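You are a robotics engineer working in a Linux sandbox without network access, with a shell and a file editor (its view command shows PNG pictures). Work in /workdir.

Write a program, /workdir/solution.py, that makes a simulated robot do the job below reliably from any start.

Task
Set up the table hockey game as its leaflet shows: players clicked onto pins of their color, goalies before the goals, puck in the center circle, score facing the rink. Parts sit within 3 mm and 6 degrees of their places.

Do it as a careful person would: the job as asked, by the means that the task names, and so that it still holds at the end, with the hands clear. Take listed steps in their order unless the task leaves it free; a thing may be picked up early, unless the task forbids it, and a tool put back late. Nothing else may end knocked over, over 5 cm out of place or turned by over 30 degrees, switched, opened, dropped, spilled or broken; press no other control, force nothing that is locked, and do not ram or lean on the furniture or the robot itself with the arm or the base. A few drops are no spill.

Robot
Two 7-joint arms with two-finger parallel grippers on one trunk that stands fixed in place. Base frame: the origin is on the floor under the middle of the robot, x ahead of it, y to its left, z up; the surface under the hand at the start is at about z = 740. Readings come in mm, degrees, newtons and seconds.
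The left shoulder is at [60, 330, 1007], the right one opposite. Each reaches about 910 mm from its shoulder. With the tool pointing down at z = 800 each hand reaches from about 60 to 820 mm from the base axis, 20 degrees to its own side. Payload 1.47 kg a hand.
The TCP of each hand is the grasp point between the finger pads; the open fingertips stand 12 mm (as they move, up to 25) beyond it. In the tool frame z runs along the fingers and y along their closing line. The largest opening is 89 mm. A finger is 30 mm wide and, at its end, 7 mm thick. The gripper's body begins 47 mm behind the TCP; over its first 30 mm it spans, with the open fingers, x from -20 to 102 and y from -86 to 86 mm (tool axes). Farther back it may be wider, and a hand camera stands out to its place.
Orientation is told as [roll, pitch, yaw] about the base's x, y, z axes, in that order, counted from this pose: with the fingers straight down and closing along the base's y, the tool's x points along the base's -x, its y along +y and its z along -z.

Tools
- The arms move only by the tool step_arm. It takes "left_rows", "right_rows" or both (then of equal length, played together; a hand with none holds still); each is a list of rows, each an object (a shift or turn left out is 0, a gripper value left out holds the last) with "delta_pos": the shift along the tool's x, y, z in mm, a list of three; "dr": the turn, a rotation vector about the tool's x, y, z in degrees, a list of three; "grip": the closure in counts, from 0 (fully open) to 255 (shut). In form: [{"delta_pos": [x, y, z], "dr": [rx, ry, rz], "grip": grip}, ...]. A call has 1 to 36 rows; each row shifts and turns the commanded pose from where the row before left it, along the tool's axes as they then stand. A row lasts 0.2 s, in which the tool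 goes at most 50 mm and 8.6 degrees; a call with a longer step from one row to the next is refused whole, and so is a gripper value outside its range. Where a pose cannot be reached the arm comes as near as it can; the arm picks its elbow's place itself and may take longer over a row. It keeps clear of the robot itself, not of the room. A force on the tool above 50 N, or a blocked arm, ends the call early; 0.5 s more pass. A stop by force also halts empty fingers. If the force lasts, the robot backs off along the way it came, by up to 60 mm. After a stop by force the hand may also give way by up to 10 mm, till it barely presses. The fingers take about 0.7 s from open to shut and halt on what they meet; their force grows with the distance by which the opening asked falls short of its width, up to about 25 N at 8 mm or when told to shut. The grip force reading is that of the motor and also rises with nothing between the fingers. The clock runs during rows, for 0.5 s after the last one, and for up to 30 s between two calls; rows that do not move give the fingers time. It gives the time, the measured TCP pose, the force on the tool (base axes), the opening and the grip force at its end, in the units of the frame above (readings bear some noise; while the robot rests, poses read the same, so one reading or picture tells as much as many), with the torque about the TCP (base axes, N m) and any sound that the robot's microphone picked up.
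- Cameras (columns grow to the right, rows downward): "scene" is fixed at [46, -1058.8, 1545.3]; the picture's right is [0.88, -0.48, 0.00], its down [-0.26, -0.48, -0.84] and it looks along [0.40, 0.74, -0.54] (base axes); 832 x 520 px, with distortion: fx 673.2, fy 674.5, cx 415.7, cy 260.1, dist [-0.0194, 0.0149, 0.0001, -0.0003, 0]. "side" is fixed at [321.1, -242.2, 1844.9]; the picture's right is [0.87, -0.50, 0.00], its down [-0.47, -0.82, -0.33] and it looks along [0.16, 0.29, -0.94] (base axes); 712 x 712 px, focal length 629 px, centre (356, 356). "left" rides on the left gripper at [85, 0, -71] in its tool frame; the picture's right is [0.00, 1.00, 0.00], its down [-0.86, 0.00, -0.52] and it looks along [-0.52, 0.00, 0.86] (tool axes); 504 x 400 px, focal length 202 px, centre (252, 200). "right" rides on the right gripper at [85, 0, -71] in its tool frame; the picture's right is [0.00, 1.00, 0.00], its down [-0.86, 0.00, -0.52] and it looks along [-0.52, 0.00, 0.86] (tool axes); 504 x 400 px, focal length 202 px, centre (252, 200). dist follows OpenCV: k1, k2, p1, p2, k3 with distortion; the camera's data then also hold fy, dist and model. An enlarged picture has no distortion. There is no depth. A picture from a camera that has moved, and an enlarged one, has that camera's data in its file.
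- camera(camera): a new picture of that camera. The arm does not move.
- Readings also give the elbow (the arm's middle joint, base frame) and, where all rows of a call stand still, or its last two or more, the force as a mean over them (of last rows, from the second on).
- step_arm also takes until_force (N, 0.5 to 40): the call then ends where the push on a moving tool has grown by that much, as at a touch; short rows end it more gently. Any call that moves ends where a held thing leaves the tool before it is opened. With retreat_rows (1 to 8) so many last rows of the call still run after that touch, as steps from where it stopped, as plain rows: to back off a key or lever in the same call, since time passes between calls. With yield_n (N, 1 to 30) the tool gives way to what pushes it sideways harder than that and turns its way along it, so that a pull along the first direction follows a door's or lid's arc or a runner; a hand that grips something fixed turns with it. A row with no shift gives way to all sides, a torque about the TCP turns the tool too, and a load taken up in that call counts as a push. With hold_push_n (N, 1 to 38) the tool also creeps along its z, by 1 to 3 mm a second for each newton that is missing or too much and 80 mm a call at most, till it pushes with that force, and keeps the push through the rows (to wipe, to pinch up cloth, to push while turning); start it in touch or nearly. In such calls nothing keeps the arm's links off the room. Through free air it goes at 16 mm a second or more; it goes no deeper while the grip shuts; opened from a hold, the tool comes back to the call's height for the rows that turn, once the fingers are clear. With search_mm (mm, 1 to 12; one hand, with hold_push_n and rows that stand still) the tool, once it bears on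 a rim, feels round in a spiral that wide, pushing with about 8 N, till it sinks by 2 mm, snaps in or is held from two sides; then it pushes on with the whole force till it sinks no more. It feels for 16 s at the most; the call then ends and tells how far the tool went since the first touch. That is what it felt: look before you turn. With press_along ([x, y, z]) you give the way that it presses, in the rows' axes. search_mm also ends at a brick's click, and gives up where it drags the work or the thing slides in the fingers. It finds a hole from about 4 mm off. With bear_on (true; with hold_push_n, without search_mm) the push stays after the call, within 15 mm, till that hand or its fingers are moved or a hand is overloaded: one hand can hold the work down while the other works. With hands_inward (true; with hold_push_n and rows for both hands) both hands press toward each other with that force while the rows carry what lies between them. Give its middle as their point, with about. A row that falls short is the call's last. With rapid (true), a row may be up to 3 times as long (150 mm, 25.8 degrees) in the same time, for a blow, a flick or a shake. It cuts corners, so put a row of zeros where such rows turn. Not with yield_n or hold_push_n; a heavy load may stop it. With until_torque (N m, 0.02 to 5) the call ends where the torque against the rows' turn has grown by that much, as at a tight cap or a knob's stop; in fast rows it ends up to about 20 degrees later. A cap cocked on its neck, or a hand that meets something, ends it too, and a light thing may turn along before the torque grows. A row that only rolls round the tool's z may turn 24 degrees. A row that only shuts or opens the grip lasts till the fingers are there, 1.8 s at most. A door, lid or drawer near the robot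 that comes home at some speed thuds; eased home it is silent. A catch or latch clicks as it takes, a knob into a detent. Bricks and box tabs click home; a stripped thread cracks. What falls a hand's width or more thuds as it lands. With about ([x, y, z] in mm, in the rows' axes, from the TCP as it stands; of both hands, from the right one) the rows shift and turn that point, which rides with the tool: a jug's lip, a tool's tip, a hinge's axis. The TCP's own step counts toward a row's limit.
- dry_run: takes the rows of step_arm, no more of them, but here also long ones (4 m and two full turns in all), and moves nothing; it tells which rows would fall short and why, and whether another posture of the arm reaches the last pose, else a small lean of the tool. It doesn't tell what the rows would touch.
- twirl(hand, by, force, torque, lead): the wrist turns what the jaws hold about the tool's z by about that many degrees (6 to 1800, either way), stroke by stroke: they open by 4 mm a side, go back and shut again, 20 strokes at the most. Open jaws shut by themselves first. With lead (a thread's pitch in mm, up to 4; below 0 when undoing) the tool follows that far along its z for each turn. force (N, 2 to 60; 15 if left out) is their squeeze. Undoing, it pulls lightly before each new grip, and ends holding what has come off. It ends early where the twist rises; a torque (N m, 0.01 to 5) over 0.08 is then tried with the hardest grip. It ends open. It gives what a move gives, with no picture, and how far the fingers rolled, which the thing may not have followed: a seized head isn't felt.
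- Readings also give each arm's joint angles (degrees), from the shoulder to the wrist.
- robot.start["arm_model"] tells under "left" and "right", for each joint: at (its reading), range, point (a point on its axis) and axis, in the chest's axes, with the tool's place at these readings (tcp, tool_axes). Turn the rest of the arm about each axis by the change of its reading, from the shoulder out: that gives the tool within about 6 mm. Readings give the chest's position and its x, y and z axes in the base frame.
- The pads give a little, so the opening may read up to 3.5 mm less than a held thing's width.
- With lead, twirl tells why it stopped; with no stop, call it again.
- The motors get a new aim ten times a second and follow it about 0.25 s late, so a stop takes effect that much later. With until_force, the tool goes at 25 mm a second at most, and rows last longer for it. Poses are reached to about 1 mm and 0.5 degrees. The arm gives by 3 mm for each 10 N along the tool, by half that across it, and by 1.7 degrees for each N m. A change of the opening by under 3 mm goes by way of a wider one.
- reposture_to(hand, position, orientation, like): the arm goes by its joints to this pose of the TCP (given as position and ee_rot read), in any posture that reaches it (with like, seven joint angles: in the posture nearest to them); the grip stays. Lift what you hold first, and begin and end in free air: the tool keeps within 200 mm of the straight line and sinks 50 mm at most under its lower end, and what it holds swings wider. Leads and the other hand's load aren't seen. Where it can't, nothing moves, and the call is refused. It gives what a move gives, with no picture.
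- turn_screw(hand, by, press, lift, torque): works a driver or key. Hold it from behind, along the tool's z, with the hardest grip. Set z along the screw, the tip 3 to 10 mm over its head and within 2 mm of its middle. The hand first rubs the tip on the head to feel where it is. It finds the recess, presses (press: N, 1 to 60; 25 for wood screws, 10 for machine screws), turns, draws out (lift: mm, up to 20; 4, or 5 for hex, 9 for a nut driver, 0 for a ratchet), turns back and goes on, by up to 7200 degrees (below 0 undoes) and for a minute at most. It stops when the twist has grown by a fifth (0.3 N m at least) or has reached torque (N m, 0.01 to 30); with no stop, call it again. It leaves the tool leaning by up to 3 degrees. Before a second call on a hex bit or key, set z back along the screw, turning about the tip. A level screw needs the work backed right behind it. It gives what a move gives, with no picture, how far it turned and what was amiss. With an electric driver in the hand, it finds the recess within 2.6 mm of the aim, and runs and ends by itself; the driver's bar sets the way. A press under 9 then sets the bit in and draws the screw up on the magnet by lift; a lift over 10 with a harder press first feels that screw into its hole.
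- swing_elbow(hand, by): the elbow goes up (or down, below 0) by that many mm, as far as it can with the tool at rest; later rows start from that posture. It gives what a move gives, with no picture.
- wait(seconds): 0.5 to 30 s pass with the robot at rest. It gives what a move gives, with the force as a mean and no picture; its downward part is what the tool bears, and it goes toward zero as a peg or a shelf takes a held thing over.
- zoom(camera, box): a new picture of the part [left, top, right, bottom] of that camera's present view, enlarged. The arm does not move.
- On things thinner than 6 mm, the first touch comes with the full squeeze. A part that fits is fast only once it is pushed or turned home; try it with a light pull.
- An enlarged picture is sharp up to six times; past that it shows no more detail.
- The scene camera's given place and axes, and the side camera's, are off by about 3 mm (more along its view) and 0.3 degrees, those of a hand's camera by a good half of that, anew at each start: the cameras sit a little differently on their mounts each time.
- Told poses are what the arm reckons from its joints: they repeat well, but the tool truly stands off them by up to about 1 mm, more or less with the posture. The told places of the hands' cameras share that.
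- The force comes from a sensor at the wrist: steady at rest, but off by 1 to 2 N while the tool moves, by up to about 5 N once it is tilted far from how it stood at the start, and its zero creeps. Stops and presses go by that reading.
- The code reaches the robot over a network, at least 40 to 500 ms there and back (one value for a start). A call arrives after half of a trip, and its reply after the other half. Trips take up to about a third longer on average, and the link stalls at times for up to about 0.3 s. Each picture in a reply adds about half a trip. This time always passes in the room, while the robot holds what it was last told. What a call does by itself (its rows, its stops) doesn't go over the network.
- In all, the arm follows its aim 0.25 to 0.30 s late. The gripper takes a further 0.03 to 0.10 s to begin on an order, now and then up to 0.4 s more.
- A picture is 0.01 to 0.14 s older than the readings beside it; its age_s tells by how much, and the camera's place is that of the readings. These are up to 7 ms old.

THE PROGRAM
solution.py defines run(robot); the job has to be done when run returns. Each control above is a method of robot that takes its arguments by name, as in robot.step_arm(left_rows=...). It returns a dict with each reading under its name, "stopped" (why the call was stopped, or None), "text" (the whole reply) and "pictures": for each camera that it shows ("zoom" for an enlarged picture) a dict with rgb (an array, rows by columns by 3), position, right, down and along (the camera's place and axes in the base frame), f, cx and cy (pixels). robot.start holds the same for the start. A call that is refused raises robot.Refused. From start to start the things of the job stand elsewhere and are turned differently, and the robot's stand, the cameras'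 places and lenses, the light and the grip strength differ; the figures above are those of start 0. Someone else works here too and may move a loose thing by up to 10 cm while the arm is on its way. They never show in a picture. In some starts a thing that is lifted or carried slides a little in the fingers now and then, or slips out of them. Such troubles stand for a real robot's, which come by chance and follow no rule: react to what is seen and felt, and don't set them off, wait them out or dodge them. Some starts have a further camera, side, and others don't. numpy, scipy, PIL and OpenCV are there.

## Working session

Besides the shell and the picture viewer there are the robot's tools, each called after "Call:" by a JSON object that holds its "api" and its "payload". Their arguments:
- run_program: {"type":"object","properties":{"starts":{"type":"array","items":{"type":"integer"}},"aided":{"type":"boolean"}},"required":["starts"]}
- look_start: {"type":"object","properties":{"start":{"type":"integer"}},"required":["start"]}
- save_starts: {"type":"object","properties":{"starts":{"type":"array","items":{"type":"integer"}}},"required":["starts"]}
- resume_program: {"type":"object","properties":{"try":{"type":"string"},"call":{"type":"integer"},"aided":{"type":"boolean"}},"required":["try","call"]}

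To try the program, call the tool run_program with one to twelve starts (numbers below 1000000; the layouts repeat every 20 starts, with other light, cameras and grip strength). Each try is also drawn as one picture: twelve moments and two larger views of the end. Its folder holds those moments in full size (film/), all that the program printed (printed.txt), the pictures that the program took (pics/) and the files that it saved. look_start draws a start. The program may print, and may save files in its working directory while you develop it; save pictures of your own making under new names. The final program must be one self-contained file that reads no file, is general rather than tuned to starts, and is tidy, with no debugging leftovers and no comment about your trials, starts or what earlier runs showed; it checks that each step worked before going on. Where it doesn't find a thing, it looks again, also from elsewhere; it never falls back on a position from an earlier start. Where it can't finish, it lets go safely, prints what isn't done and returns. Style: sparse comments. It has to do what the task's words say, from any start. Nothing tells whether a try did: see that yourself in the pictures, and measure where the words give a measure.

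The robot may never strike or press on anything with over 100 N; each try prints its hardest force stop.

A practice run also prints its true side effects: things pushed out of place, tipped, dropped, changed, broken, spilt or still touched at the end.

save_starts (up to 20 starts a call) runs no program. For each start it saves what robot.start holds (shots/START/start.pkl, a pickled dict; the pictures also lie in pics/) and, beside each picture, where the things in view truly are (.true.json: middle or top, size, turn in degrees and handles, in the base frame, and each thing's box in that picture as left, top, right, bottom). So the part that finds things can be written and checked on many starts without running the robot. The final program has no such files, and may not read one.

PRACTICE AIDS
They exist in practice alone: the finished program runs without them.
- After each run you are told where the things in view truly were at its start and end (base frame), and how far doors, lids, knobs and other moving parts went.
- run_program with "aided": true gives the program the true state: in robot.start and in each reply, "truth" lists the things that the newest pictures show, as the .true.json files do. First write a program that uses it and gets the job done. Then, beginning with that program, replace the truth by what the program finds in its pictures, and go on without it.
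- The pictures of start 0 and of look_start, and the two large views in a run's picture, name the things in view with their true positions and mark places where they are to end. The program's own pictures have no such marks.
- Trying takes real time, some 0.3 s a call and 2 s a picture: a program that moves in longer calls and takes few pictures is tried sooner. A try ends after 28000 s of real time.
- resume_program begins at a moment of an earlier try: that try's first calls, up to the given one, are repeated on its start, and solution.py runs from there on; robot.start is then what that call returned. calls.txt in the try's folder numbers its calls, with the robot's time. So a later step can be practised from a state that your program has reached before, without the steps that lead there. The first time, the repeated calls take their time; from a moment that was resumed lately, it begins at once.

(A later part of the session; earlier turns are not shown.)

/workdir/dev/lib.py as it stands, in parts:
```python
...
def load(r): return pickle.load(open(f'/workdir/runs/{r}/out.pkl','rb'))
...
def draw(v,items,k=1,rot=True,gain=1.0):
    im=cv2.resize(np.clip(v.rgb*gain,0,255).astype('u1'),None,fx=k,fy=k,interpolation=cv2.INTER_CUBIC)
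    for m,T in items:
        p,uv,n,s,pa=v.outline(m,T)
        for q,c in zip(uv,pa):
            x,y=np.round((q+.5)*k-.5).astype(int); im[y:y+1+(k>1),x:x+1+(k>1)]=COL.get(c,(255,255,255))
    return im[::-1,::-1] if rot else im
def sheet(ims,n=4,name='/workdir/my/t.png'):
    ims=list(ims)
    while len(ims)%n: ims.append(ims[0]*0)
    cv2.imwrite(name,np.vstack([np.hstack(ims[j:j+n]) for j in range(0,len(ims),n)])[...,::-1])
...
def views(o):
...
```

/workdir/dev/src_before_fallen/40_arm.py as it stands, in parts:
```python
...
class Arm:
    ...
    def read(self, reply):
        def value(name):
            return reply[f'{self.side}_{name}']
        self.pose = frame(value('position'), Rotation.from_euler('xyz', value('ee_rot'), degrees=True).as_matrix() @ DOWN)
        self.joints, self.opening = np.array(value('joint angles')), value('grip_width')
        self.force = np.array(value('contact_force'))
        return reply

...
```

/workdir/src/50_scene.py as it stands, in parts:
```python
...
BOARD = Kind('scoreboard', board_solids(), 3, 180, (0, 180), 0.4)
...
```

Call:
{"api": "run_program", "payload": {"starts": [61,67,69,73,74,75,76,77,78,79], "aided": true}}

```text
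start 61: the program ran to its end; ended at 1071 s after 565 calls; force stops 0; side effects: none; picture: runs/027_start61/film.png
truly, at the start (base frame, mm): toy goal middle [454.0, 161.0, 759.0], turned -97.0 degrees; end screen middle [608.0, 241.0, 778.0], turned -85.0 degrees; scoreboard post middle [646.0, -468.0, 795.0], turned -123.0 degrees; toy goal middle [320.0, -517.0, 759.0], turned -119.0 degrees; end screen middle [558.0, 237.0, 778.0], turned -85.0 degrees; scoreboard post middle [677.0, -422.0, 795.0], turned -123.0 degrees; toy scoreboard middle [558.0, -437.0, 763.0], turned -76.0 degrees; toy puck middle [491.0, 256.0, 745.0], turned 79.0 degrees; purple toy goalie middle [298.0, 31.0, 772.0], turned 154.0 degrees; purple toy skater middle [440.0, 274.0, 772.0], turned -108.0 degrees; purple toy skater middle [690.0, 186.0, 772.0], turned -177.0 degrees; purple toy skater middle [389.0, 216.0, 772.0], turned -89.0 degrees; purple toy skater middle [340.0, 264.0, 772.0], turned 26.0 degrees; purple toy skater middle [324.0, 133.0, 772.0], turned -151.0 degrees; orange toy goalie middle [364.0, -406.0, 772.0], turned -94.0 degrees; orange toy skater middle [455.0, -388.0, 772.0], turned 70.0 degrees
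truly, at the end (base frame, mm): toy goal middle [470.0, 47.0, 775.0], turned -91.0 degrees; end screen middle [469.0, 81.0, 799.0], turned 0.0 degrees; scoreboard post middle [586.0, -160.0, 810.0], turned 0.0 degrees; toy goal middle [470.0, -287.0, 775.0], turned 90.0 degrees; end screen middle [470.0, -322.0, 799.0], turned 0.0 degrees; scoreboard post middle [586.0, -80.0, 810.0], turned 0.0 degrees; toy scoreboard middle [586.0, -120.0, 867.0], turned -90.0 degrees; toy puck middle [470.0, -122.0, 761.0], turned 110.0 degrees; purple toy goalie middle [466.0, 4.0, 788.0], turned -89.0 degrees; purple toy skater middle [392.0, -156.0, 788.0], turned -90.0 degrees; purple toy skater middle [540.0, -156.0, 788.0], turned -89.0 degrees; purple toy skater middle [408.0, -30.0, 788.0], turned -89.0 degrees; purple toy skater middle [524.0, -30.0, 788.0], turned -90.0 degrees; purple toy skater middle [466.0, -79.0, 788.0], turned -89.0 degrees; orange toy goalie middle [466.0, -248.0, 788.0], turned -90.0 degrees; orange toy skater middle [540.0, -88.0, 788.0], turned -90.0 degrees
Looking again: the purple skater slipped out.
Looking again: the purple skater slipped out.
Looking again: the purple skater slipped out.
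Looking again: the purple skater slipped out.
The game is set up.

start 67: the program ran to its end; ended at 1049 s after 524 calls; force stops 0; side effects: none; picture: runs/027_start67/film.png
truly, at the start (base frame, mm): toy goal middle [763.0, 241.0, 759.0], turned -16.0 degrees; end screen middle [677.0, 206.0, 778.0], turned -75.0 degrees; scoreboard post middle [771.0, -479.0, 795.0], turned -121.0 degrees; toy goal middle [494.0, -394.0, 759.0], turned 127.0 degrees; end screen middle [629.0, 193.0, 778.0], turned -75.0 degrees; scoreboard post middle [799.0, -431.0, 795.0], turned -121.0 degrees; toy scoreboard middle [591.0, -420.0, 763.0], turned -77.0 degrees; toy puck middle [425.0, 268.0, 745.0], turned -24.0 degrees; purple toy goalie middle [478.0, 261.0, 772.0], turned -43.0 degrees; purple toy skater middle [530.0, 196.0, 772.0], turned 162.0 degrees; purple toy skater middle [536.0, 136.0, 772.0], turned 156.0 degrees; purple toy skater middle [473.0, 141.0, 772.0], turned 111.0 degrees; purple toy skater middle [406.0, 53.0, 772.0], turned 150.0 degrees; purple toy skater middle [454.0, 206.0, 772.0], turned 106.0 degrees; orange toy goalie middle [653.0, -504.0, 772.0], turned 107.0 degrees; orange toy skater middle [733.0, -197.0, 772.0], turned -73.0 degrees
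truly, at the end (base frame, mm): toy goal middle [570.0, 47.0, 775.0], turned -90.0 degrees; end screen middle [570.0, -322.0, 799.0], turned 0.0 degrees; scoreboard post middle [686.0, -80.0, 810.0], turned 180.0 degrees; toy goal middle [570.0, -287.0, 775.0], turned 90.0 degrees; end screen middle [569.0, 81.0, 799.0], turned 0.0 degrees; scoreboard post middle [686.0, -160.0, 810.0], turned -150.0 degrees; toy scoreboard middle [686.0, -120.0, 867.0], turned -90.0 degrees; toy puck middle [570.0, -121.0, 761.0], turned -114.0 degrees; purple toy goalie middle [566.0, 4.0, 788.0], turned -90.0 degrees; purple toy skater middle [640.0, -156.0, 788.0], turned -90.0 degrees; purple toy skater middle [492.0, -157.0, 788.0], turned -90.0 degrees; purple toy skater middle [508.0, -30.0, 788.0], turned -90.0 degrees; purple toy skater middle [624.0, -30.0, 788.0], turned -90.0 degrees; purple toy skater middle [566.0, -79.0, 788.0], turned -90.0 degrees; orange toy goalie middle [566.0, -248.0, 788.0], turned -90.0 degrees; orange toy skater middle [624.0, -214.0, 788.0], turned -90.0 degrees
Looking again: the purple skater slipped out.
Looking again: the purple skater slipped out.
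Looking again: the purple skater slipped out.
Looking again: the purple skater slipped out.
The game is set up.

start 69: the program ran to its end; ended at 983 s after 491 calls; force stops 0; side effects: none; picture: runs/027_start69/film.png
truly, at the start (base frame, mm): toy goal middle [402.0, 361.0, 759.0], turned 84.0 degrees; end screen middle [555.0, 365.0, 778.0], turned -90.0 degrees; scoreboard post middle [555.0, -333.0, 795.0], turned -90.0 degrees; toy goal middle [660.0, -209.0, 759.0], turned 98.0 degrees; end screen middle [505.0, 365.0, 778.0], turned -90.0 degrees; scoreboard post middle [555.0, -277.0, 795.0], turned -90.0 degrees; toy scoreboard middle [495.0, -330.0, 763.0], turned 82.0 degrees; toy puck middle [351.0, 281.0, 745.0], turned 162.0 degrees; purple toy goalie middle [237.0, 82.0, 772.0], turned -22.0 degrees; purple toy skater middle [288.0, 405.0, 772.0], turned -140.0 degrees; purple toy skater middle [696.0, 320.0, 772.0], turned 169.0 degrees; purple toy skater middle [310.0, 340.0, 772.0], turned 121.0 degrees; purple toy skater middle [360.0, 415.0, 772.0], turned 108.0 degrees; purple toy skater middle [229.0, 442.0, 772.0], turned -119.0 degrees; orange toy goalie middle [335.0, -333.0, 772.0], turned 111.0 degrees; orange toy skater middle [426.0, -391.0, 772.0], turned 140.0 degrees
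truly, at the end (base frame, mm): toy goal middle [420.0, 197.0, 775.0], turned -90.0 degrees; end screen middle [419.0, 231.0, 799.0], turned 0.0 degrees; scoreboard post middle [536.0, 70.0, 810.0], turned 90.0 degrees; toy goal middle [420.0, -137.0, 775.0], turned 90.0 degrees; end screen middle [419.0, -171.0, 799.0], turned 180.0 degrees; scoreboard post middle [536.0, -10.0, 810.0], turned 90.0 degrees; toy scoreboard middle [536.0, 30.0, 867.0], turned -90.0 degrees; toy puck middle [419.0, 29.0, 761.0], turned 163.0 degrees; purple toy goalie middle [416.0, 154.0, 788.0], turned -90.0 degrees; purple toy skater middle [342.0, -6.0, 788.0], turned -89.0 degrees; purple toy skater middle [416.0, 71.0, 788.0], turned -89.0 degrees; purple toy skater middle [490.0, -6.0, 788.0], turned -90.0 degrees; purple toy skater middle [474.0, 120.0, 788.0], turned -90.0 degrees; purple toy skater middle [358.0, 120.0, 788.0], turned -90.0 degrees; orange toy goalie middle [416.0, -98.0, 788.0], turned -90.0 degrees; orange toy skater middle [474.0, -64.0, 788.0], turned -90.0 degrees
Looking again: the purple skater slipped out.
Looking again: the purple skater slipped out.
Looking again: the purple skater slipped out.
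Looking again: the purple skater slipped out.
The game is set up.

start 73: the program ran to its end; ended at 1307 s after 665 calls; force stops 0; side effects: none; picture: runs/027_start73/film.png
truly, at the start (base frame, mm): toy goal middle [467.0, 85.0, 759.0], turned 79.0 degrees; end screen middle [603.0, 155.0, 778.0], turned -88.0 degrees; scoreboard post middle [620.0, -547.0, 795.0], turned -79.0 degrees; toy goal middle [476.0, -574.0, 759.0], turned 108.0 degrees; end screen middle [553.0, 154.0, 778.0], turned -88.0 degrees; scoreboard post middle [610.0, -492.0, 795.0], turned -79.0 degrees; toy scoreboard middle [737.0, -460.0, 763.0], turned 102.0 degrees; toy puck middle [326.0, 257.0, 745.0], turned 157.0 degrees; purple toy goalie middle [298.0, -116.0, 772.0], turned -6.0 degrees; purple toy skater middle [356.0, 95.0, 772.0], turned -108.0 degrees; purple toy skater middle [292.0, -32.0, 772.0], turned 43.0 degrees; purple toy skater middle [353.0, 185.0, 772.0], turned -43.0 degrees; purple toy skater middle [700.0, 151.0, 772.0], turned 21.0 degrees; purple toy skater middle [434.0, 148.0, 772.0], turned -36.0 degrees; orange toy goalie middle [521.0, -485.0, 772.0], turned -77.0 degrees; orange toy skater middle [260.0, -532.0, 772.0], turned -60.0 degrees
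truly, at the end (base frame, mm): toy goal middle [469.0, -338.0, 775.0], turned 90.0 degrees; end screen middle [470.0, 31.0, 799.0], turned 0.0 degrees; scoreboard post middle [586.0, -131.0, 810.0], turned 91.0 degrees; toy goal middle [470.0, -3.0, 775.0], turned -90.0 degrees; end screen middle [470.0, -371.0, 799.0], turned 0.0 degrees; scoreboard post middle [545.0, -447.0, 745.0], turned 62.0 degrees; toy scoreboard middle [737.0, -460.0, 763.0], turned 102.0 degrees; toy puck middle [468.0, -171.0, 761.0], turned 67.0 degrees; purple toy goalie middle [466.0, -46.0, 788.0], turned -91.0 degrees; purple toy skater middle [524.0, -80.0, 788.0], turned -90.0 degrees; purple toy skater middle [540.0, -207.0, 788.0], turned -88.0 degrees; purple toy skater middle [466.0, -129.0, 788.0], turned -90.0 degrees; purple toy skater middle [392.0, -206.0, 788.0], turned -90.0 degrees; purple toy skater middle [408.0, -80.0, 788.0], turned -89.0 degrees; orange toy goalie middle [466.0, -298.0, 788.0], turned -90.0 degrees; orange toy skater middle [408.0, -264.0, 788.0], turned -89.0 degrees
Looking again: the goal slipped out.
Looking again: the goal is not where it was.
Looking again: the purple skater slipped out.
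Looking again: the purple skater slipped out.
Looking again: the purple skater slipped out.
Looking again: the purple skater slipped out.
Looking again: the post slipped out.
Not done: post, scoreboard

start 74: the program ran to its end; ended at 1249 s after 568 calls; force stops 0; side effects: none; picture: runs/027_start74/film.png
truly, at the start (base frame, mm): toy goal middle [490.0, 195.0, 759.0], turned -125.0 degrees; end screen middle [644.0, 256.0, 778.0], turned -86.0 degrees; scoreboard post middle [683.0, -405.0, 795.0], turned -90.0 degrees; toy goal middle [458.0, -338.0, 759.0], turned 114.0 degrees; end screen middle [594.0, 253.0, 778.0], turned -86.0 degrees; scoreboard post middle [684.0, -349.0, 795.0], turned -90.0 degrees; toy scoreboard middle [632.0, -385.0, 763.0], turned -88.0 degrees; toy puck middle [301.0, 111.0, 745.0], turned -38.0 degrees; purple toy goalie middle [502.0, 280.0, 772.0], turned -5.0 degrees; purple toy skater middle [326.0, -19.0, 772.0], turned 167.0 degrees; purple toy skater middle [739.0, 296.0, 772.0], turned -31.0 degrees; purple toy skater middle [365.0, 178.0, 772.0], turned 59.0 degrees; purple toy skater middle [412.0, 258.0, 772.0], turned 126.0 degrees; purple toy skater middle [341.0, 328.0, 772.0], turned -106.0 degrees; orange toy goalie middle [351.0, -196.0, 772.0], turned 63.0 degrees; orange toy skater middle [456.0, -508.0, 772.0], turned 101.0 degrees
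truly, at the end (base frame, mm): toy goal middle [520.0, 97.0, 775.0], turned -90.0 degrees; end screen middle [519.0, 131.0, 799.0], turned -180.0 degrees; scoreboard post middle [635.0, -30.0, 810.0], turned 90.0 degrees; toy goal middle [519.0, -237.0, 775.0], turned 90.0 degrees; end screen middle [519.0, -272.0, 799.0], turned 0.0 degrees; scoreboard post middle [635.0, -110.0, 810.0], turned -91.0 degrees; toy scoreboard middle [635.0, -70.0, 867.0], turned -90.0 degrees; toy puck middle [519.0, -71.0, 761.0], turned -38.0 degrees; purple toy goalie middle [516.0, 54.0, 788.0], turned -90.0 degrees; purple toy skater middle [516.0, -29.0, 788.0], turned -90.0 degrees; purple toy skater middle [590.0, -106.0, 788.0], turned -90.0 degrees; purple toy skater middle [574.0, 20.0, 788.0], turned -90.0 degrees; purple toy skater middle [458.0, 20.0, 788.0], turned -90.0 degrees; purple toy skater middle [441.0, -106.0, 788.0], turned -92.0 degrees; orange toy goalie middle [515.0, -198.0, 788.0], turned -90.0 degrees; orange toy skater middle [457.0, -164.0, 788.0], turned -90.0 degrees
Looking again: the purple skater slipped out.
Looking again: the purple skater slipped out.
Looking again: the purple skater slipped out.
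Looking again: the purple skater slipped out.
The game is set up.

start 75: the program ran to its end; ended at 820 s after 416 calls; force stops 0; side effects: none; picture: runs/027_start75/film.png
truly, at the start (base frame, mm): toy goal middle [722.0, 222.0, 759.0], turned 73.0 degrees; end screen middle [621.0, 213.0, 778.0], turned -93.0 degrees; scoreboard post middle [610.0, -489.0, 795.0], turned -94.0 degrees; toy goal middle [533.0, -545.0, 759.0], turned -169.0 degrees; end screen middle [571.0, 215.0, 778.0], turned -93.0 degrees; scoreboard post middle [615.0, -433.0, 795.0], turned -94.0 degrees; toy scoreboard middle [723.0, -478.0, 763.0], turned -131.0 degrees; toy puck middle [773.0, 124.0, 745.0], turned -94.0 degrees; purple toy goalie middle [297.0, 301.0, 772.0], turned 11.0 degrees; purple toy skater middle [449.0, 243.0, 772.0], turned -31.0 degrees; purple toy skater middle [283.0, -42.0, 772.0], turned -142.0 degrees; purple toy skater middle [682.0, 93.0, 772.0], turned 161.0 degrees; purple toy skater middle [322.0, 197.0, 772.0], turned 157.0 degrees; purple toy skater middle [466.0, 154.0, 772.0], turned -127.0 degrees; orange toy goalie middle [317.0, -505.0, 772.0], turned 81.0 degrees; orange toy skater middle [336.0, -407.0, 772.0], turned 146.0 degrees
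truly, at the end (base frame, mm): toy goal middle [469.0, 47.0, 775.0], turned -90.0 degrees; end screen middle [621.0, 213.0, 778.0], turned -93.0 degrees; scoreboard post middle [610.0, -489.0, 795.0], turned -94.0 degrees; toy goal middle [470.0, -287.0, 775.0], turned 90.0 degrees; end screen middle [571.0, 215.0, 778.0], turned -93.0 degrees; scoreboard post middle [615.0, -433.0, 795.0], turned -94.0 degrees; toy scoreboard middle [723.0, -478.0, 763.0], turned -131.0 degrees; toy puck middle [773.0, 124.0, 745.0], turned -94.0 degrees; purple toy goalie middle [466.0, 4.0, 788.0], turned -89.0 degrees; purple toy skater middle [466.0, -79.0, 788.0], turned -90.0 degrees; purple toy skater middle [326.0, -55.0, 750.0], turned 30.0 degrees; purple toy skater middle [524.0, -30.0, 788.0], turned -90.0 degrees; purple toy skater middle [540.0, -156.0, 788.0], turned -89.0 degrees; purple toy skater middle [408.0, -30.0, 788.0], turned -90.0 degrees; orange toy goalie middle [317.0, -505.0, 772.0], turned 81.0 degrees; orange toy skater middle [336.0, -407.0, 772.0], turned 146.0 degrees
Looking again: the purple skater slipped out.
Looking again: the purple skater slipped out.
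Looking again: the purple skater slipped out.
Looking again: the purple skater slipped out.
Not done: purple skater, orange goalie, orange skater, orange skater, orange skater, orange skater, orange skater, puck, end screen, end screen, post, post, scoreboard

start 76: the program ran to its end; ended at 1188 s after 557 calls; force stops 0; side effects: none; picture: runs/027_start76/film.png
truly, at the start (base frame, mm): toy goal middle [434.0, 270.0, 759.0], turned 166.0 degrees; end screen middle [565.0, 197.0, 778.0], turned -100.0 degrees; scoreboard post middle [673.0, -413.0, 795.0], turned -63.0 degrees; toy goal middle [477.0, -403.0, 759.0], turned -41.0 degrees; end screen middle [516.0, 205.0, 778.0], turned -100.0 degrees; scoreboard post middle [648.0, -363.0, 795.0], turned -63.0 degrees; toy scoreboard middle [558.0, -443.0, 763.0], turned -103.0 degrees; toy puck middle [253.0, 122.0, 745.0], turned 105.0 degrees; purple toy goalie middle [294.0, 56.0, 772.0], turned -25.0 degrees; purple toy skater middle [296.0, -32.0, 772.0], turned -130.0 degrees; purple toy skater middle [286.0, 233.0, 772.0], turned -28.0 degrees; purple toy skater middle [421.0, 174.0, 772.0], turned 164.0 degrees; purple toy skater middle [344.0, 132.0, 772.0], turned -125.0 degrees; purple toy skater middle [573.0, 314.0, 772.0], turned -31.0 degrees; orange toy goalie middle [619.0, -548.0, 772.0], turned -75.0 degrees; orange toy skater middle [267.0, -159.0, 772.0], turned 174.0 degrees
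truly, at the end (base frame, mm): toy goal middle [469.0, 47.0, 775.0], turned -90.0 degrees; end screen middle [469.0, 81.0, 799.0], turned 180.0 degrees; scoreboard post middle [586.0, -160.0, 810.0], turned -30.0 degrees; toy goal middle [470.0, -287.0, 775.0], turned 91.0 degrees; end screen middle [470.0, -322.0, 799.0], turned -180.0 degrees; scoreboard post middle [585.0, -80.0, 810.0], turned -30.0 degrees; toy scoreboard middle [586.0, -120.0, 867.0], turned -90.0 degrees; toy puck middle [470.0, -119.0, 761.0], turned 72.0 degrees; purple toy goalie middle [465.0, 4.0, 788.0], turned -90.0 degrees; purple toy skater middle [407.0, -30.0, 788.0], turned -90.0 degrees; purple toy skater middle [466.0, -79.0, 788.0], turned -90.0 degrees; purple toy skater middle [392.0, -156.0, 788.0], turned -90.0 degrees; purple toy skater middle [523.0, -30.0, 788.0], turned -90.0 degrees; purple toy skater middle [540.0, -156.0, 788.0], turned -90.0 degrees; orange toy goalie middle [466.0, -248.0, 788.0], turned -90.0 degrees; orange toy skater middle [466.0, -165.0, 788.0], turned -91.0 degrees
Looking again: the purple skater slipped out.
Looking again: the purple skater slipped out.
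Looking again: the purple skater slipped out.
Looking again: the purple skater slipped out.
Looking again: the scoreboard is not where it was.
The game is set up.

start 77: the program ran to its end; ended at 1237 s after 598 calls; force stops 0; side effects: none; picture: runs/027_start77/film.png
truly, at the start (base frame, mm): toy goal middle [329.0, 375.0, 759.0], turned -75.0 degrees; end screen middle [631.0, 300.0, 778.0], turned -90.0 degrees; scoreboard post middle [593.0, -369.0, 795.0], turned -91.0 degrees; toy goal middle [720.0, -300.0, 759.0], turned 14.0 degrees; end screen middle [581.0, 300.0, 778.0], turned -90.0 degrees; scoreboard post middle [595.0, -313.0, 795.0], turned -91.0 degrees; toy scoreboard middle [500.0, -409.0, 763.0], turned 80.0 degrees; toy puck middle [719.0, 296.0, 745.0], turned 48.0 degrees; purple toy goalie middle [287.0, 161.0, 772.0], turned -158.0 degrees; purple toy skater middle [328.0, 246.0, 772.0], turned -127.0 degrees; purple toy skater middle [518.0, 308.0, 772.0], turned 42.0 degrees; purple toy skater middle [428.0, 372.0, 772.0], turned 128.0 degrees; purple toy skater middle [435.0, 295.0, 772.0], turned 164.0 degrees; purple toy skater middle [390.0, 242.0, 772.0], turned -33.0 degrees; orange toy goalie middle [742.0, -372.0, 772.0], turned -98.0 degrees; orange toy skater middle [308.0, -218.0, 772.0], turned -53.0 degrees
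truly, at the end (base frame, mm): toy goal middle [470.0, -188.0, 775.0], turned 90.0 degrees; end screen middle [469.0, 181.0, 799.0], turned 0.0 degrees; scoreboard post middle [586.0, 20.0, 810.0], turned 90.0 degrees; toy goal middle [469.0, 147.0, 775.0], turned -90.0 degrees; end screen middle [469.0, -222.0, 799.0], turned -180.0 degrees; scoreboard post middle [586.0, -60.0, 810.0], turned 90.0 degrees; toy scoreboard middle [586.0, -20.0, 867.0], turned -90.0 degrees; toy puck middle [470.0, -21.0, 761.0], turned 77.0 degrees; purple toy goalie middle [466.0, 103.0, 788.0], turned -90.0 degrees; purple toy skater middle [466.0, 20.0, 788.0], turned -90.0 degrees; purple toy skater middle [524.0, 69.0, 788.0], turned -90.0 degrees; purple toy skater middle [392.0, -57.0, 788.0], turned -90.0 degrees; purple toy skater middle [408.0, 69.0, 788.0], turned -90.0 degrees; purple toy skater middle [540.0, -57.0, 788.0], turned -90.0 degrees; orange toy goalie middle [466.0, -149.0, 788.0], turned -89.0 degrees; orange toy skater middle [524.0, -115.0, 788.0], turned -90.0 degrees
Looking again: the orange goalie slipped out.
Looking again: the orange goalie slipped out.
Looking again: the purple skater slipped out.
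Looking again: the purple skater slipped out.
Looking again: the scoreboard is not where it was.
The game is set up.

start 78: the program ran to its end; ended at 1501 s after 617 calls; force stops 0; side effects: none; picture: runs/027_start78/film.png
truly, at the start (base frame, mm): toy goal middle [286.0, 0.0, 759.0], turned 48.0 degrees; end screen middle [667.0, 258.0, 778.0], turned -101.0 degrees; scoreboard post middle [573.0, -423.0, 795.0], turned -86.0 degrees; toy goal middle [637.0, -182.0, 759.0], turned -173.0 degrees; end screen middle [618.0, 268.0, 778.0], turned -101.0 degrees; scoreboard post middle [569.0, -367.0, 795.0], turned -86.0 degrees; toy scoreboard middle [315.0, -462.0, 763.0], turned -174.0 degrees; toy puck middle [439.0, 177.0, 745.0], turned -113.0 degrees; purple toy goalie middle [338.0, 300.0, 772.0], turned 24.0 degrees; purple toy skater middle [337.0, 236.0, 772.0], turned -171.0 degrees; purple toy skater middle [534.0, 389.0, 772.0], turned -105.0 degrees; purple toy skater middle [275.0, 318.0, 772.0], turned -137.0 degrees; purple toy skater middle [283.0, 381.0, 772.0], turned 130.0 degrees; purple toy skater middle [436.0, 333.0, 772.0], turned 108.0 degrees; orange toy goalie middle [668.0, -451.0, 772.0], turned -174.0 degrees; orange toy skater middle [648.0, -352.0, 772.0], turned 100.0 degrees
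truly, at the end (base frame, mm): toy goal middle [469.0, 97.0, 775.0], turned -90.0 degrees; end screen middle [469.0, 131.0, 799.0], turned -180.0 degrees; scoreboard post middle [586.0, -30.0, 810.0], turned 90.0 degrees; toy goal middle [470.0, -237.0, 775.0], turned 90.0 degrees; end screen middle [470.0, -272.0, 799.0], turned 0.0 degrees; scoreboard post middle [586.0, -110.0, 810.0], turned -151.0 degrees; toy scoreboard middle [586.0, -70.0, 867.0], turned -90.0 degrees; toy puck middle [469.0, -71.0, 761.0], turned -143.0 degrees; purple toy goalie middle [466.0, 54.0, 788.0], turned -90.0 degrees; purple toy skater middle [540.0, -106.0, 788.0], turned -90.0 degrees; purple toy skater middle [392.0, -106.0, 788.0], turned -90.0 degrees; purple toy skater middle [408.0, 20.0, 788.0], turned -90.0 degrees; purple toy skater middle [524.0, 20.0, 788.0], turned -90.0 degrees; purple toy skater middle [466.0, -29.0, 788.0], turned -90.0 degrees; orange toy goalie middle [466.0, -198.0, 788.0], turned -90.0 degrees; orange toy skater middle [408.0, -164.0, 788.0], turned -91.0 degrees
Looking again: the goal is not where it was.
Looking again: the goal slipped out.
Looking again: the purple skater slipped out.
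Looking again: the purple skater slipped out.
Looking again: the purple skater slipped out.
Looking again: the purple skater slipped out.
Looking again: the purple skater could not be gripped.
The game is set up.

start 79: the program ran to its end; ended at 893 s after 466 calls; force stops 0; side effects: none; picture: runs/027_start79/film.png
truly, at the start (base frame, mm): toy goal middle [730.0, 155.0, 759.0], turned -16.0 degrees; end screen middle [603.0, 158.0, 778.0], turned -69.0 degrees; scoreboard post middle [654.0, -521.0, 795.0], turned -103.0 degrees; toy goal middle [483.0, -578.0, 759.0], turned -48.0 degrees; end screen middle [556.0, 140.0, 778.0], turned -69.0 degrees; scoreboard post middle [667.0, -467.0, 795.0], turned -103.0 degrees; toy scoreboard middle [576.0, -520.0, 763.0], turned -78.0 degrees; toy puck middle [486.0, 82.0, 745.0], turned 107.0 degrees; purple toy goalie middle [301.0, -116.0, 772.0], turned 175.0 degrees; purple toy skater middle [282.0, 164.0, 772.0], turned 156.0 degrees; purple toy skater middle [360.0, 232.0, 772.0], turned -148.0 degrees; purple toy skater middle [302.0, 35.0, 772.0], turned 93.0 degrees; purple toy skater middle [390.0, 142.0, 772.0], turned 6.0 degrees; purple toy skater middle [419.0, 84.0, 772.0], turned -135.0 degrees; orange toy goalie middle [516.0, -438.0, 772.0], turned -93.0 degrees; orange toy skater middle [422.0, -491.0, 772.0], turned -103.0 degrees
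truly, at the end (base frame, mm): toy goal middle [470.0, -337.0, 775.0], turned 90.0 degrees; end screen middle [603.0, 158.0, 778.0], turned -69.0 degrees; scoreboard post middle [654.0, -521.0, 795.0], turned -103.0 degrees; toy goal middle [470.0, -3.0, 775.0], turned -90.0 degrees; end screen middle [556.0, 140.0, 778.0], turned -69.0 degrees; scoreboard post middle [667.0, -467.0, 795.0], turned -103.0 degrees; toy scoreboard middle [576.0, -520.0, 763.0], turned -78.0 degrees; toy puck middle [486.0, 82.0, 745.0], turned 107.0 degrees; purple toy goalie middle [466.0, -46.0, 788.0], turned -89.0 degrees; purple toy skater middle [102.0, 165.0, 56.0], turned 110.0 degrees; purple toy skater middle [524.0, -80.0, 788.0], turned -90.0 degrees; purple toy skater middle [392.0, -206.0, 788.0], turned -90.0 degrees; purple toy skater middle [408.0, -80.0, 788.0], turned -90.0 degrees; purple toy skater middle [540.0, -206.0, 788.0], turned -90.0 degrees; orange toy goalie middle [516.0, -438.0, 772.0], turned -93.0 degrees; orange toy skater middle [422.0, -491.0, 772.0], turned -103.0 degrees
Looking again: the goal slipped out.
Looking again: the purple skater slipped out.
Looking again: the purple skater slipped out.
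Looking again: the purple skater slipped out.
Looking again: the purple skater slipped out.
Looking again: the fallen purple skater is not where it was.
Not done: purple skater, orange goalie, orange skater, orange skater, orange skater, orange skater, orange skater, puck, end screen, end screen, post, post, scoreboard
```

```bash
cd /workdir; python3 dev/sum.py 027_start73 027_start75 027_start79 027_start78 | cut -c1-330 | grep -v -E "^[0-9]+ (pskate|oskate|pgoali|ogoali|end sc) .* ok V\([^)]*\) [0-9.]+ R\([^)]*\)$"
```

```text
== 027_start73
 !repose FOUND 27 lacking [] 43s
83 goal l c0.0 t0 see[0.8 0.6 -0. ] 0.66 w65.2 d19 SETBACK FORCED DROP goal 45 w0.0 d8 SETBACK the goal slipped out (array([469.6,  98.2, 858.9]),) FOUND 27 lacking [] 3s
102 goal r c0.2 t0 !repose see[-2.5 -2.5 180. ] 0.00 SETBACK the goal is not where it was (array([ 476.4, -575.1, FOUND 27 lacking [] 0s
116 goal r c0.7 t5 see[0.3 0.3 -0.3] 0.88 w65.2 d8 H[-1.3 0.9 -0.1 -0.3 -0.4 -0.4] 0.84 R(0.3,1.2) ok V(0.5,0.7,-0.3) 0.76 R(0.2,-0.2)
131 fallen r c6.9 t0* see[0.7 0.9 -0.1] 0.94 w69.2 d21 H[-0. -0. -0. 0. -0. 0.] 0.72 ok FOUND 27 lacking [] 2s
153 fallen r c2.9 t20* see[0. 0. 0.] 0.91 w69.2 d28 H[-0. 0. -0. -0. -0. 0.] 0.37 ok FOUND 27 lacking [] 0s
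175 goal r c0.0 t0 see[-0.1 0. 0.1] 0.65 w65.2 d70 H[0.2 0.5 -0. -0.2 -0. -0.3] 0.64 R(-0.2,-1.4) ok V(0.,-0.2,-0.1) 0.53 R(-0.2,-0.5)
188 pskate r c0.0 t0 see[0.5 0.5 -0.2] 0.71 w23.9 d27 SETBACK FORCED DROP purple skater 25 w0.0 d24 SETBACK the purple skater slipped out (array([353.1, 190. ,  !repose FOUND 27 lacking [] 1s
209 pskate l c0.0 t0 see[-0.3 -0.3 -1.5] 0.77 w23.9 d50 SETBACK FORCED DROP purple skater 45 w0.0 d46 SETBACK the purple skater slipped out (array([696.2, 151.9,  FOUND 27 lacking [] 1s
229 pskate l c0.0 t0 see[-0.3 -0.2 0.7] 0.72 w23.6 d72 SETBACK FORCED DROP purple skater 35 w0.0 d59 SETBACK the purple skater slipped out (array([351.6, 188.5,  FOUND 27 lacking [] 1s
249 pskate l c0.0 t0 see[0.6 0.2 -0.6] 0.85 w23.9 d3 SETBACK FORCED DROP purple skater 45 w0.0 d4 SETBACK the purple skater slipped out (array([353.1, 190.7,  FOUND 27 lacking [] 1s
443 puck l c2.0 t0* !repose see[-0.2 -0.3 0. ] 0.94 w22.0 d47 H[-2.8 0.5 0.6 -0.1 2.6 0. ] 0.95 R(-0.8,-0.) ok V(0.5,-1.5,0.) 0.96 R(-0.9,-0.2)
458 puck l c0.0 t0* !repose see[-0.1 0.1 0. ] 0.97 w22.0 d75 H[-1.7 0.4 0.8 -0.1 3.7 0. ] 0.92 R(-0.5,-0.8) ok V(-1.,0.1,0.) 0.98 R(0.,-0.1)
515 post r c0.0 t0 see[0.4 1.4 0. ] 0.86 w9.7 d30 !stopped in row 16 (right hand): the held thing left the tool; the commanded pose is now th OPENING 9.7 0.0 [598.9, -378.4, 912.8] w0.0 d31 SETBACK the post slipped out (array([ 599.6, -379.5,  912.1] FOUND 26 lacking ['post'] 0s FOUND 26 lacking ['post'] 0s FOUND 26 lacking ['po
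647 post r c0.0 t0 see[0.3 0. 0. ] 0.85 w9.7 d16 H[-1.3 -0.8 -0.3 -0. 0.6 -0. ] 0.76 R(-0.1,0.2) ok V(0.3,1.,-0.) 0.79 R(0.5,0.2) !repose END cpu 87s
== 027_start75
 !repose FOUND 27 lacking [] 44s
83 goal l c0.0 t0 see[-0.5 -0.2 0.2] 0.65 w65.1 d40 H[1.3 -0.4 0.2 0.2 0.2 0. ] 0.71 R(0.,1.1) ok V(0.6,-0.4,-0.) 0.64 R(0.2,0.5)
96 goal r c18.6 t14 !repose see[-0.6 0.2 0.2] 0.61 w68.9 d8 OPENING 68.9 65.5 [513.2, -546.6, 816.9] H[3.9 0.4 0.2 -0.4 -4.1 0.8] 0.38 R(-1.4,-1.6) PRESS ok V(-0.7,0.1,0.1) 0.60 R(-0.8,-0.4)
112 pskate r c0.0 t0 see[0.6 -0.3 -0.9] 0.87 w24.1 d1 SETBACK FORCED DROP purple skater 25 w0.0 d10 SETBACK the purple skater slipped out (array([285.8, -43.8,  FOUND 27 lacking [] 11s
131 pskate r c0.0 t0 !repose see[-0.1 -0.1 1.4] 0.72 w24.1 d63 SETBACK FORCED DROP purple skater 45 w0.0 d58 SETBACK the purple skater slipped out (array([469.8, 153.7,  FOUND 27 lacking [] 1s
154 pskate l c0.0 t0 see[0.4 0.7 -1.8] 0.83 w24.1 d15 SETBACK FORCED DROP purple skater 35 w0.0 d18 SETBACK the purple skater slipped out (array([322.7, 193.5,  FOUND 27 lacking [] 10s
173 pskate l c0.0 t0 see[-0.1 -0.4 0.6] 0.83 w24.1 d4 SETBACK FORCED DROP purple skater 45 w0.0 d3 SETBACK the purple skater slipped out (array([448.1, 246.7,  FOUND 27 lacking [] 1s
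243 pgoali l c1.6 t0 see[0.5 0.1 0.8] 0.68 w24.1 d3 H[-1.6 -0.4 -0.2 -0.3 1.2 -0. ] 0.80 R(-0.4,-0.1) ok V(-0.3,0.6,0.1) 0.78 R(-0.5,0.) NO MOVE
257 fallen l c3.1 t10* see[-0.5 -1.7 0.8] 0.64 w24.5 d0 H[0. -0. -0. 0. 0. -0.] 0.37 NOSEAT [0.2 0.2 5.2] 24.1 w24.1 d5 H[0. -0. -0. 0. 0. -0.] 0.47 ok FOUND 27 lacking [] 1s
285 pskate l c0.0 t0 see[0.1 0.5 0.4] 0.72 w24.1 d0 H[-0.8 0. -0.3 -0.3 1.1 -0. ] 0.69 R(-0.8,-0.2) ok V(-1.3,0.1,1.1) 0.60 R(-0.3,-0.3) NO MOVE !repose FOUND 27 lacking [] 0s NO MOVE !repose FOUND 27 lacking [] 0s NO MOVE END cpu 117s
== 027_start79
 !repose FOUND 27 lacking [] 42s
83 goal l c0.5 t5 see[-1. 0.2 0. ] 0.56 w65.1 d42 SETBACK FORCED DROP goal 45 w0.0 d37 SETBACK the goal slipped out (array([742. , 152.7, 859.1]),) FOUND 27 lacking [] 3s
102 goal r c2.1 t5 see[0. -0.8 -0.1] 0.67 w65.1 d5 H[2. -0.3 -0.2 0.1 0.4 -0. ] 0.65 R(-1.,1.7) SEARCH[-0.5, -1.6, -7.8] ok V(-0.2,-0.1,-0.1) 0.59 R(-0.4,0.5)
119 fallen l c10.0 t0* !repose see[-0.5 -0.7 0.2] 0.99 w69.2 d32 H[0. -0. 0. -0. -0. 0.] 0.84 ok !repose FOUND 27 lacking [] 3s
146 fallen r c4.5 t45* see[-0.1 -0.2 -0. ] 0.95 w69.6 d13 H[0. 0. -0. 0. -0. -0.] 0.80 ok FOUND 27 lacking [] 0s
169 goal r c0.4 t0 see[-0.7 -0.2 0. ] 0.66 w65.1 d9 H[-1.4 0.1 -0.3 0. 1.2 -0.1] 0.65 R(-0.4,-1.4) ok V(0.3,-0.1,-0.1) 0.59 R(-0.2,-0.4)
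183 pskate r c0.0 t0 see[-0.7 0.2 0.1] 0.84 w24.1 d17 SETBACK FORCED DROP purple skater 25 w0.0 d14 SETBACK the purple skater slipped out (array([422.8,  84.8,  FOUND 27 lacking [] 1s
203 pskate r c0.0 t0 see[-0. -0.4 0.3] 0.71 w24.1 d7 SETBACK FORCED DROP purple skater 45 w0.0 d6 SETBACK the purple skater slipped out (array([363. , 231.8,  !repose FOUND 27 lacking [] 1s
225 pskate l c0.0 t0 see[-0.8 -0.1 -0.8] 0.83 w24.1 d55 SETBACK FORCED DROP purple skater 35 ! heard: thud, thud w0.0 d45 SETBACK the purple skater slipped out (array([283.2, 161.6,  FOUND 26 lacking ['purple skater'] 10s !repose FOUND 26 lacking ['purple skater'] 101s !repose FOUND 26 lacking ['purple skater'] 94s
360 pskate l c0.0 t0 see[-0.4 0.2 0.9] 0.68 w24.1 d22 SETBACK FORCED DROP purple skater 45 w0.0 d2 SETBACK the purple skater slipped out (array([422.9,  85.9,  FOUND 27 lacking [] 11s
450 fallen r c12.9 t0* !repose see[-1.2 -3.9 174.1] 0.04 SETBACK the fallen purple skater is not where it was (array( FOUND 26 lacking ['purple skater'] 13s !repose END cpu 309s
== 027_start78
 !repose FOUND 27 lacking [] 41s
82 goal l c0.4 t0 see[-2.5 -2.5 180. ] 0.00 SETBACK the goal is not where it was (array([287.5,   0. , 7 FOUND 27 lacking [] 0s
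95 goal r c1.6 t10 !repose see[-0.2 -0.8 -0.1] 0.63 w65.1 d32 SETBACK FORCED DROP goal 45 w0.0 d25 SETBACK the goal slipped out (array([ 625. , -184.9,  858.6] FOUND 27 lacking [] 2s
116 goal l c16.5 t31 !repose see[-1.4 0.1 -0. ] 0.60 w65.7 d141 H[2.2 -0.3 0.1 0.3 -0.7 -1.1] 0.49 R(-0.5,0.2) PRESS ok V(-0.1,0.5,-0.2) 0.57 R(0.1,0.4)
132 fallen l c14.5 t30* see[1.3 1.4 -0. ] 0.79 w69.1 d27 H[0. 0. -0. -0. -0. 0.] 0.70 ok FOUND 27 lacking [] 3s
154 fallen l c6.2 t45* !repose see[-0.5 -0.1 -0.2] 0.94 w69.8 d2 H[-0. 0. 0. -0. 0. -0.] 0.74 ok FOUND 27 lacking [] 0s
178 goal r c0.3 t0 !repose see[-0.7 -0.9 0.2] 0.64 w64.8 d43 H[1.8 -0. 0. 0. 0.8 0.1] 0.60 R(-1.6,-2.) ok V(-0.1,-0.1,-0.2) 0.58 R(-0.7,-1.)
196 pskate r c0.0 t0 see[-0.2 -1.4 0.4] 0.86 w23.9 d36 SETBACK FORCED DROP purple skater 25 w0.0 d34 SETBACK the purple skater slipped out (array([341.7, 232.2,  !repose FOUND 27 lacking [] 1s
217 pskate l c0.0 t0 see[-1.1 0.1 -0.1] 0.83 w23.9 d1 SETBACK FORCED DROP purple skater 45 w0.0 d4 SETBACK the purple skater slipped out (array([434.8, 330.7,  FOUND 27 lacking [] 1s
237 pskate l c0.0 t0 see[-0.6 0.2 0.5] 0.86 w23.9 d9 SETBACK FORCED DROP purple skater 35 w0.0 d4 SETBACK the purple skater slipped out (array([537.4, 391.6,  FOUND 27 lacking [] 8s
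257 pskate l c0.0 t0 see[0.1 -0.5 -0.1] 0.72 w23.9 d0 SETBACK FORCED DROP purple skater 45 w0.0 d0 SETBACK the purple skater slipped out (array([342.4, 232.9,  FOUND 27 lacking [] 1s
290 pskate l c1.0 t10 see[-0.1 -0.2 -0.3] 0.89 ! left hand out of reach, approached as far as the arm can: row 3 (row 3: the arm would mee w0.0 d80 SETBACK the purple skater could not be gripped (array([277.3 FOUND 27 lacking [] 0s
371 fallen l c1.4 t10* see[-2.1 0.4 -0.8] 0.27 w27.9 d11 H[0. -0. -0. 0. 0. -0.] 0.13 ok FOUND 27 lacking [] 1s
491 puck r c0.0 t0* see[-1.3 -1.6 0. ] 1.00 w22.0 d12 H[-2.2 -0.4 0.8 0.1 4.3 -0. ] 1.00 R(-0.4,-0.1) ok V(-0.2,-0.4,0.) 1.00 R(0.3,-0.2)
542 post r c0.2 t0 !repose see[-0.1 -0.9 0. ] 0.80 w9.6 d17 H[-1.8 0.5 -0.5 -0. 0.4 0. ] 0.84 R(-1.2,-0.3) ok V(-0.5,0.2,-0.) 0.90 R(-0.3,-1.4)
561 post r c0.0 t0 !repose see[-1. -0.4 0. ] 0.59 w9.9 d26 H[-2.3 -0.1 -0.4 0. 0.5 0. ] 0.75 R(-1.,0.2) ok V(-0.5,0.1,0.) 0.74 R(-0.5,-0.7)
580 scoreb r c0.0 t0 !repose see[0.2 1.1 0.1] 0.75 w22.0 d46 H[1. -0.3 0.3 0.3 0. 0.3] 0.74 R(0.8,-1.1) ok V(-0.4,0.5,0.2) 0.71 R(-0.3,-0.1) FOUND 27 lacking [] 0s FOUND 27 lacking [] 0s END cpu 98s
```

```bash
cd /workdir; for r in 61 67 69 74 76 77; do echo == $r; python3 dev/sum.py 027_start$r | cut -c1-300 | grep -E "fallen|SETBACK" | grep -v "FORCED DROP.*FOUND 27 lacking \[\]"; done; cat dev/f2.py dev/tr.sh
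```

```text
== 61
== 67
260 fallen l c4.3 t30* see[-1.1 -1.5 -0. ] 0.54 w17.2 d3 H[-0. -0. 0. -0. -0. -0.] 0.21 ok FOUND 27 lacking [] 1s
== 69
== 74
== 76
449 scoreb r c0.0 t0 see[0.8 0.9 -0.3] 0.12 SETBACK the scoreboard is not where it was (array([ 557.3, - FOUND 26 lacking ['scoreboard'] 1s !repose FOUND 27 lacking [] 5s
== 77
95 ogoali r c0.2 t0* !repose see[-1.3 -0.6 0.2] 0.28 w24.1 d14 SETBACK FORCED DROP orange goalie 25 w0.0 d13 SETBACK the orange goalie slipped out (array([ 744.2, -370.1 FOUND 26 lacking ['scoreboard'] 2s
116 ogoali r c3.8 t0* see[-0.1 -0.8 -0.5] 0.83 w27.6 d32 SETBACK FORCED DROP orange goalie 45 w0.0 d30 SETBACK the orange goalie slipped out (array([ 743.3, -372.7 FOUND 26 lacking ['scoreboard'] 2s
260 fallen l c8.7 t0* see[-1.8 -0.3 0.3] 0.50 w24.1 d2 H[-0. -0. -0. 0. -0. 0.] 0.20 ok FOUND 27 lacking [] 10s
282 fallen l c3.4 t10* see[-0.4 -1.8 1.5] 0.64 w24.1 d2 H[-0. -0. 0. 0. -0. 0.] 0.41 NOSEAT [-0.3 -0.8 3.4] 24.1 w24.1 d1 H[0. -0. -0. 0. 0. -0.] 0.42 ok FOUND 27 lacking [] 1s
492 scoreb l c0.2 t0 !repose see[3.8 2.5 -2.5] -0.08 SETBACK the scoreboard is not where it was (array([240.4, 12 FOUND 26 lacking ['scoreboard'] 1s FOUND 27 lacking [] 3s
"""f2.py k run:view ..."""
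exec(open('/workdir/dev/lib.py').read())
K={k.name:k for k in (RINK,*PARTS,*HELD_BY.values())}
ims=[]; C={}
for a in sys.argv[2:]:
    r,i=a.split(':'); i=int(i)
    if r not in C: o=load(r); C[r]=o,views(o)
    o,V=C[r]
    items=[(K[f[1]].model,f[4]) for f in o['fits'] if f[2]==i and f[1] in K and f[0]!='refresh']
    im=np.ascontiguousarray(draw(V[i],items,1,gain=1.2)); cv2.putText(im,a,(4,16),0,.5,(0,255,0),2); ims.append(im)
sheet(ims,int(sys.argv[1]))
#!/bin/bash
# tr.sh run from to
awk -v a=$2 -v b=$3 '$1>=a && $1<=b' /workdir/runs/$1/trace.txt | sed -E "s/stopped in row [0-9]+ \((left|right) hand\): //; s/the (left|right) tool went since the//; s/; the commanded pose is now the measured one//; s/ +/ /g; s/step_arm //; s/'//g" | cut -c1-${4:-210}
```

```bash
cd /workdir; export OMP_NUM_THREADS=1 OPENBLAS_NUM_THREADS=1; grep -h "scoreboard" runs/027_start76/trace.txt runs/027_start77/trace.txt runs/026_start71/trace.txt | cut -c1-200; echo; for r in runs/02[4-7]_*; do echo -n "$(basename $r | cut -c1-3,10-) "; grep "rec confirm scoreboard" $r/trace.txt | awk '{printf "%s ", $NF}'; echo -n "| "; done; sed -n 60,80p dev/lib.py
```

```text
 449  983.5 MOVE scoreboard right cost 0.0 from [ 557.4 -443.8  740. ] yaw -103.0 lean 0.0 to [ 585.5 -120.9  843.9] yaw -90.0 lean 0.0 depth 16 grip [ 0.  0. 44.] spin -180 tilt 0 w 22.0 (38, 32) 0s
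 451  988.7   rec confirm scoreboard v 131 [ 0.8  0.9 -0.3] 0.12
 451  988.7 SETBACK the scoreboard is not where it was (array([ 557.3, -443.8,  763. ]),)
 462 1010.4 FOUND 26 lacking ['scoreboard'] 1s
 520 1100.4   rec strays scoreboard v 138 [ -0.2  -4.6 180. ] 0.08
 520 1100.4 MOVE scoreboard right cost 0.2 from [ 557.2 -444.1  740. ] yaw -103.1 lean 0.0 to [ 585.5 -120.9  843.9] yaw -90.0 lean 0.0 depth 16 grip [ 0.  0. 44.] spin 0 tilt 0 w 22.0 (38, 32) 0s
 524 1120.7   rec confirm scoreboard v 174 [ 0.7  0.7 -0.2] 0.36
 530 1132.9   fit measure_load scoreboard v 175 [-1.7 -0.2  0.5 -0.2  0.3  0.1] 0.80
 535 1142.3   fit verify scoreboard v 176 [ 0.2  0.3  0.   0.1 -0.2  0.1] 0.79
 545 1157.4   rec refresh scoreboard v 177 [-0.2  0.7  0.2] 0.72
 555 1178.7   rec refresh scoreboard v 183 [-0.1 -0.2  0.3] 0.62
  82  124.7 FOUND 26 lacking ['scoreboard'] 43s
 116  228.8   rec strays scoreboard v 50 [-2.3  1.6  4.1] 0.09
 116  228.8 FOUND 26 lacking ['scoreboard'] 2s
 136  270.8 FOUND 26 lacking ['scoreboard'] 2s
 492 1054.8 MOVE scoreboard left cost 0.2 from [240.5 126.6 739.9] yaw -90.0 lean 0.0 to [584.7 -20.1 843.9] yaw -89.9 lean 0.0 depth 16 grip [ 0.  0. 44.] spin 0 tilt 0 w 22.0 (38, 32) 0s
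 496 1070.2   rec confirm scoreboard v 148 [ 3.8  2.5 -2.5] -0.08
 496 1070.2 SETBACK the scoreboard is not where it was (array([240.4, 126.6, 762.9]),)
 506 1089.1   rec strays scoreboard v 149 [-1.7  1.5 -2.1] 0.12
 506 1089.1 FOUND 26 lacking ['scoreboard'] 1s
 563 1161.2 MOVE scoreboard right cost 0.0 from [ 500.1 -408.6  740. ] yaw 79.6 lean 0.0 to [584.7 -20.1 843.9] yaw -89.9 lean 0.0 depth 16 grip [ 0.  0. 44.] spin 0 tilt 0 w 22.0 (38, 32) 0s
 565 1170.3   rec confirm scoreboard v 191 [0.4 0.1 0. ] 0.78
 571 1185.7   fit measure_load scoreboard v 192 [-1.1 -1.   0.7 -0.1  0.3 -0.1] 0.78
 576 1194.3   fit verify scoreboard v 193 [-0.1 -0.4 -0.2  0.2 -0.2 -0.1] 0.80
 586 1207.6   rec refresh scoreboard v 194 [ 0.4  0.4 -0.3] 0.57
 596 1227.0   rec refresh scoreboard v 200 [ 0.4 -0.2 -0.3] 0.46
  82  134.8 FOUND 26 lacking ['scoreboard'] 40s
 113  228.3   rec strays scoreboard v 50 [  0.9   0.5 174.6] 0.36
 113  228.3   rec strays scoreboard v 50 [ 1.   3.  -1.5] 0.09
 418  940.6 MOVE scoreboard right cost 1.8 from [ 641.  -405.   739.9] yaw -89.9 lean 0.0 to [684.8 -71.1 844. ] yaw -89.9 lean 0.0 depth 16 grip [20. -0. 44.] spin -180 tilt 0 w 22.1 (32, 32) 0s
 422  958.6   rec confirm scoreboard v 113 [-0.1  0.1 -0.3] 0.77
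 428  970.6   fit measure_load scoreboard v 114 [-2.4 -0.2  0.9 -0.1  6.9 -0. ] 0.81
 433  979.8   fit verify scoreboard v 115 [ 0.3 -0.2 -0.3 -0.2 -0.1  0.1] 0.95
 443  998.9   rec refresh scoreboard v 116 [-0.4  0.6  0.3] 0.70
 453 1019.4   rec refresh scoreboard v 122 [ 0.1 -0.5  0.2] 0.64

02427 0.62 | 02437 | 02438 | 02439 0.68 | 02441 0.82 | 02449 0.46 | 02453 0.49 | 02454 0.63 | 02455 | 02456 | 02537 0.79 | 02538 | 02541 0.70 0.73 0.77 | 02542 0.72 | 02543 0.44 | 02546 0.48 | 02552 0.39 | 02555 0.50 0.82 0.85 | 02556 0.77 | 02557 0.77 | 02660 0.89 | 02662 0.46 | 02663 0.50 | 02664 0.71 | 02665 0.82 | 02666 0.69 | 02668 0.42 | 02670 0.63 | 02671 0.77 | 02672 0.36 | 02761 0.75 | 02767 0.55 | 02769 0.70 | 02773 | 02774 0.56 | 02775 | 02776 0.12 0.36 | 02777 -0.08 0.78 | 02778 0.75 | 02779 |     v=View(d,cam,None,None); T=d.get('tool'); v.tool=T if isinstance(T,np.ndarray) else v.told@inv(LENS); v.hand=Model(hand_solids(d.get('w',88.7)),50)
    return v
def truth(s):
    T={}
    for f in glob.glob(f'/workdir/shots/{s%20}/pics/*.true.json'):
        for t in json.load(open(f))['things']: T[(t['name'],tuple(t['centre']))]=t
    return list(T.values())
def views(o):
    cams={}
    for s in SIDES:
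        cams[s]=Camera(); cams[s].__dict__.update(o.get(s,{}))
    out=[]
    for d in o['views']:
        d=dict(d,rgb=cv2.imdecode(d['png'],1)); v=V_(d,cams[d['side']]); v.by=d['by']; v.side=d['side']; v.n=len(out); out.append(v)
    return out
```

```bash
cd /workdir; export OMP_NUM_THREADS=1 OPENBLAS_NUM_THREADS=1
cat > dev/b5.py <<'E'
exec(open('/workdir/dev/lib.py').read())
ims=[]
for r,i in [a.split(':') for a in sys.argv[1:]]:
    o=load(r); V=views(o); v=V[int(i)]
    f=[f for f in o['fits'] if f[2]==int(i) and f[1]=='scoreboard'][0]
    a=np.ascontiguousarray(draw(v,[],1,gain=1.6)); b=np.ascontiguousarray(draw(v,[(BOARD.model,f[4])],1,gain=1.6)); cv2.putText(b,f'{r} {f[5]:.2f}',(4,16),0,.5,(0,255,0),2); ims+=[a,b]
sheet(ims,4)
E
n72=$(grep "rec confirm scoreboard" runs/026_start72/trace.txt | awk '{print $7}'); python3 dev/b5.py 027_start76:131 027_start76:174 027_start77:148 026_start72:$n72
```

```text
(no output)
```

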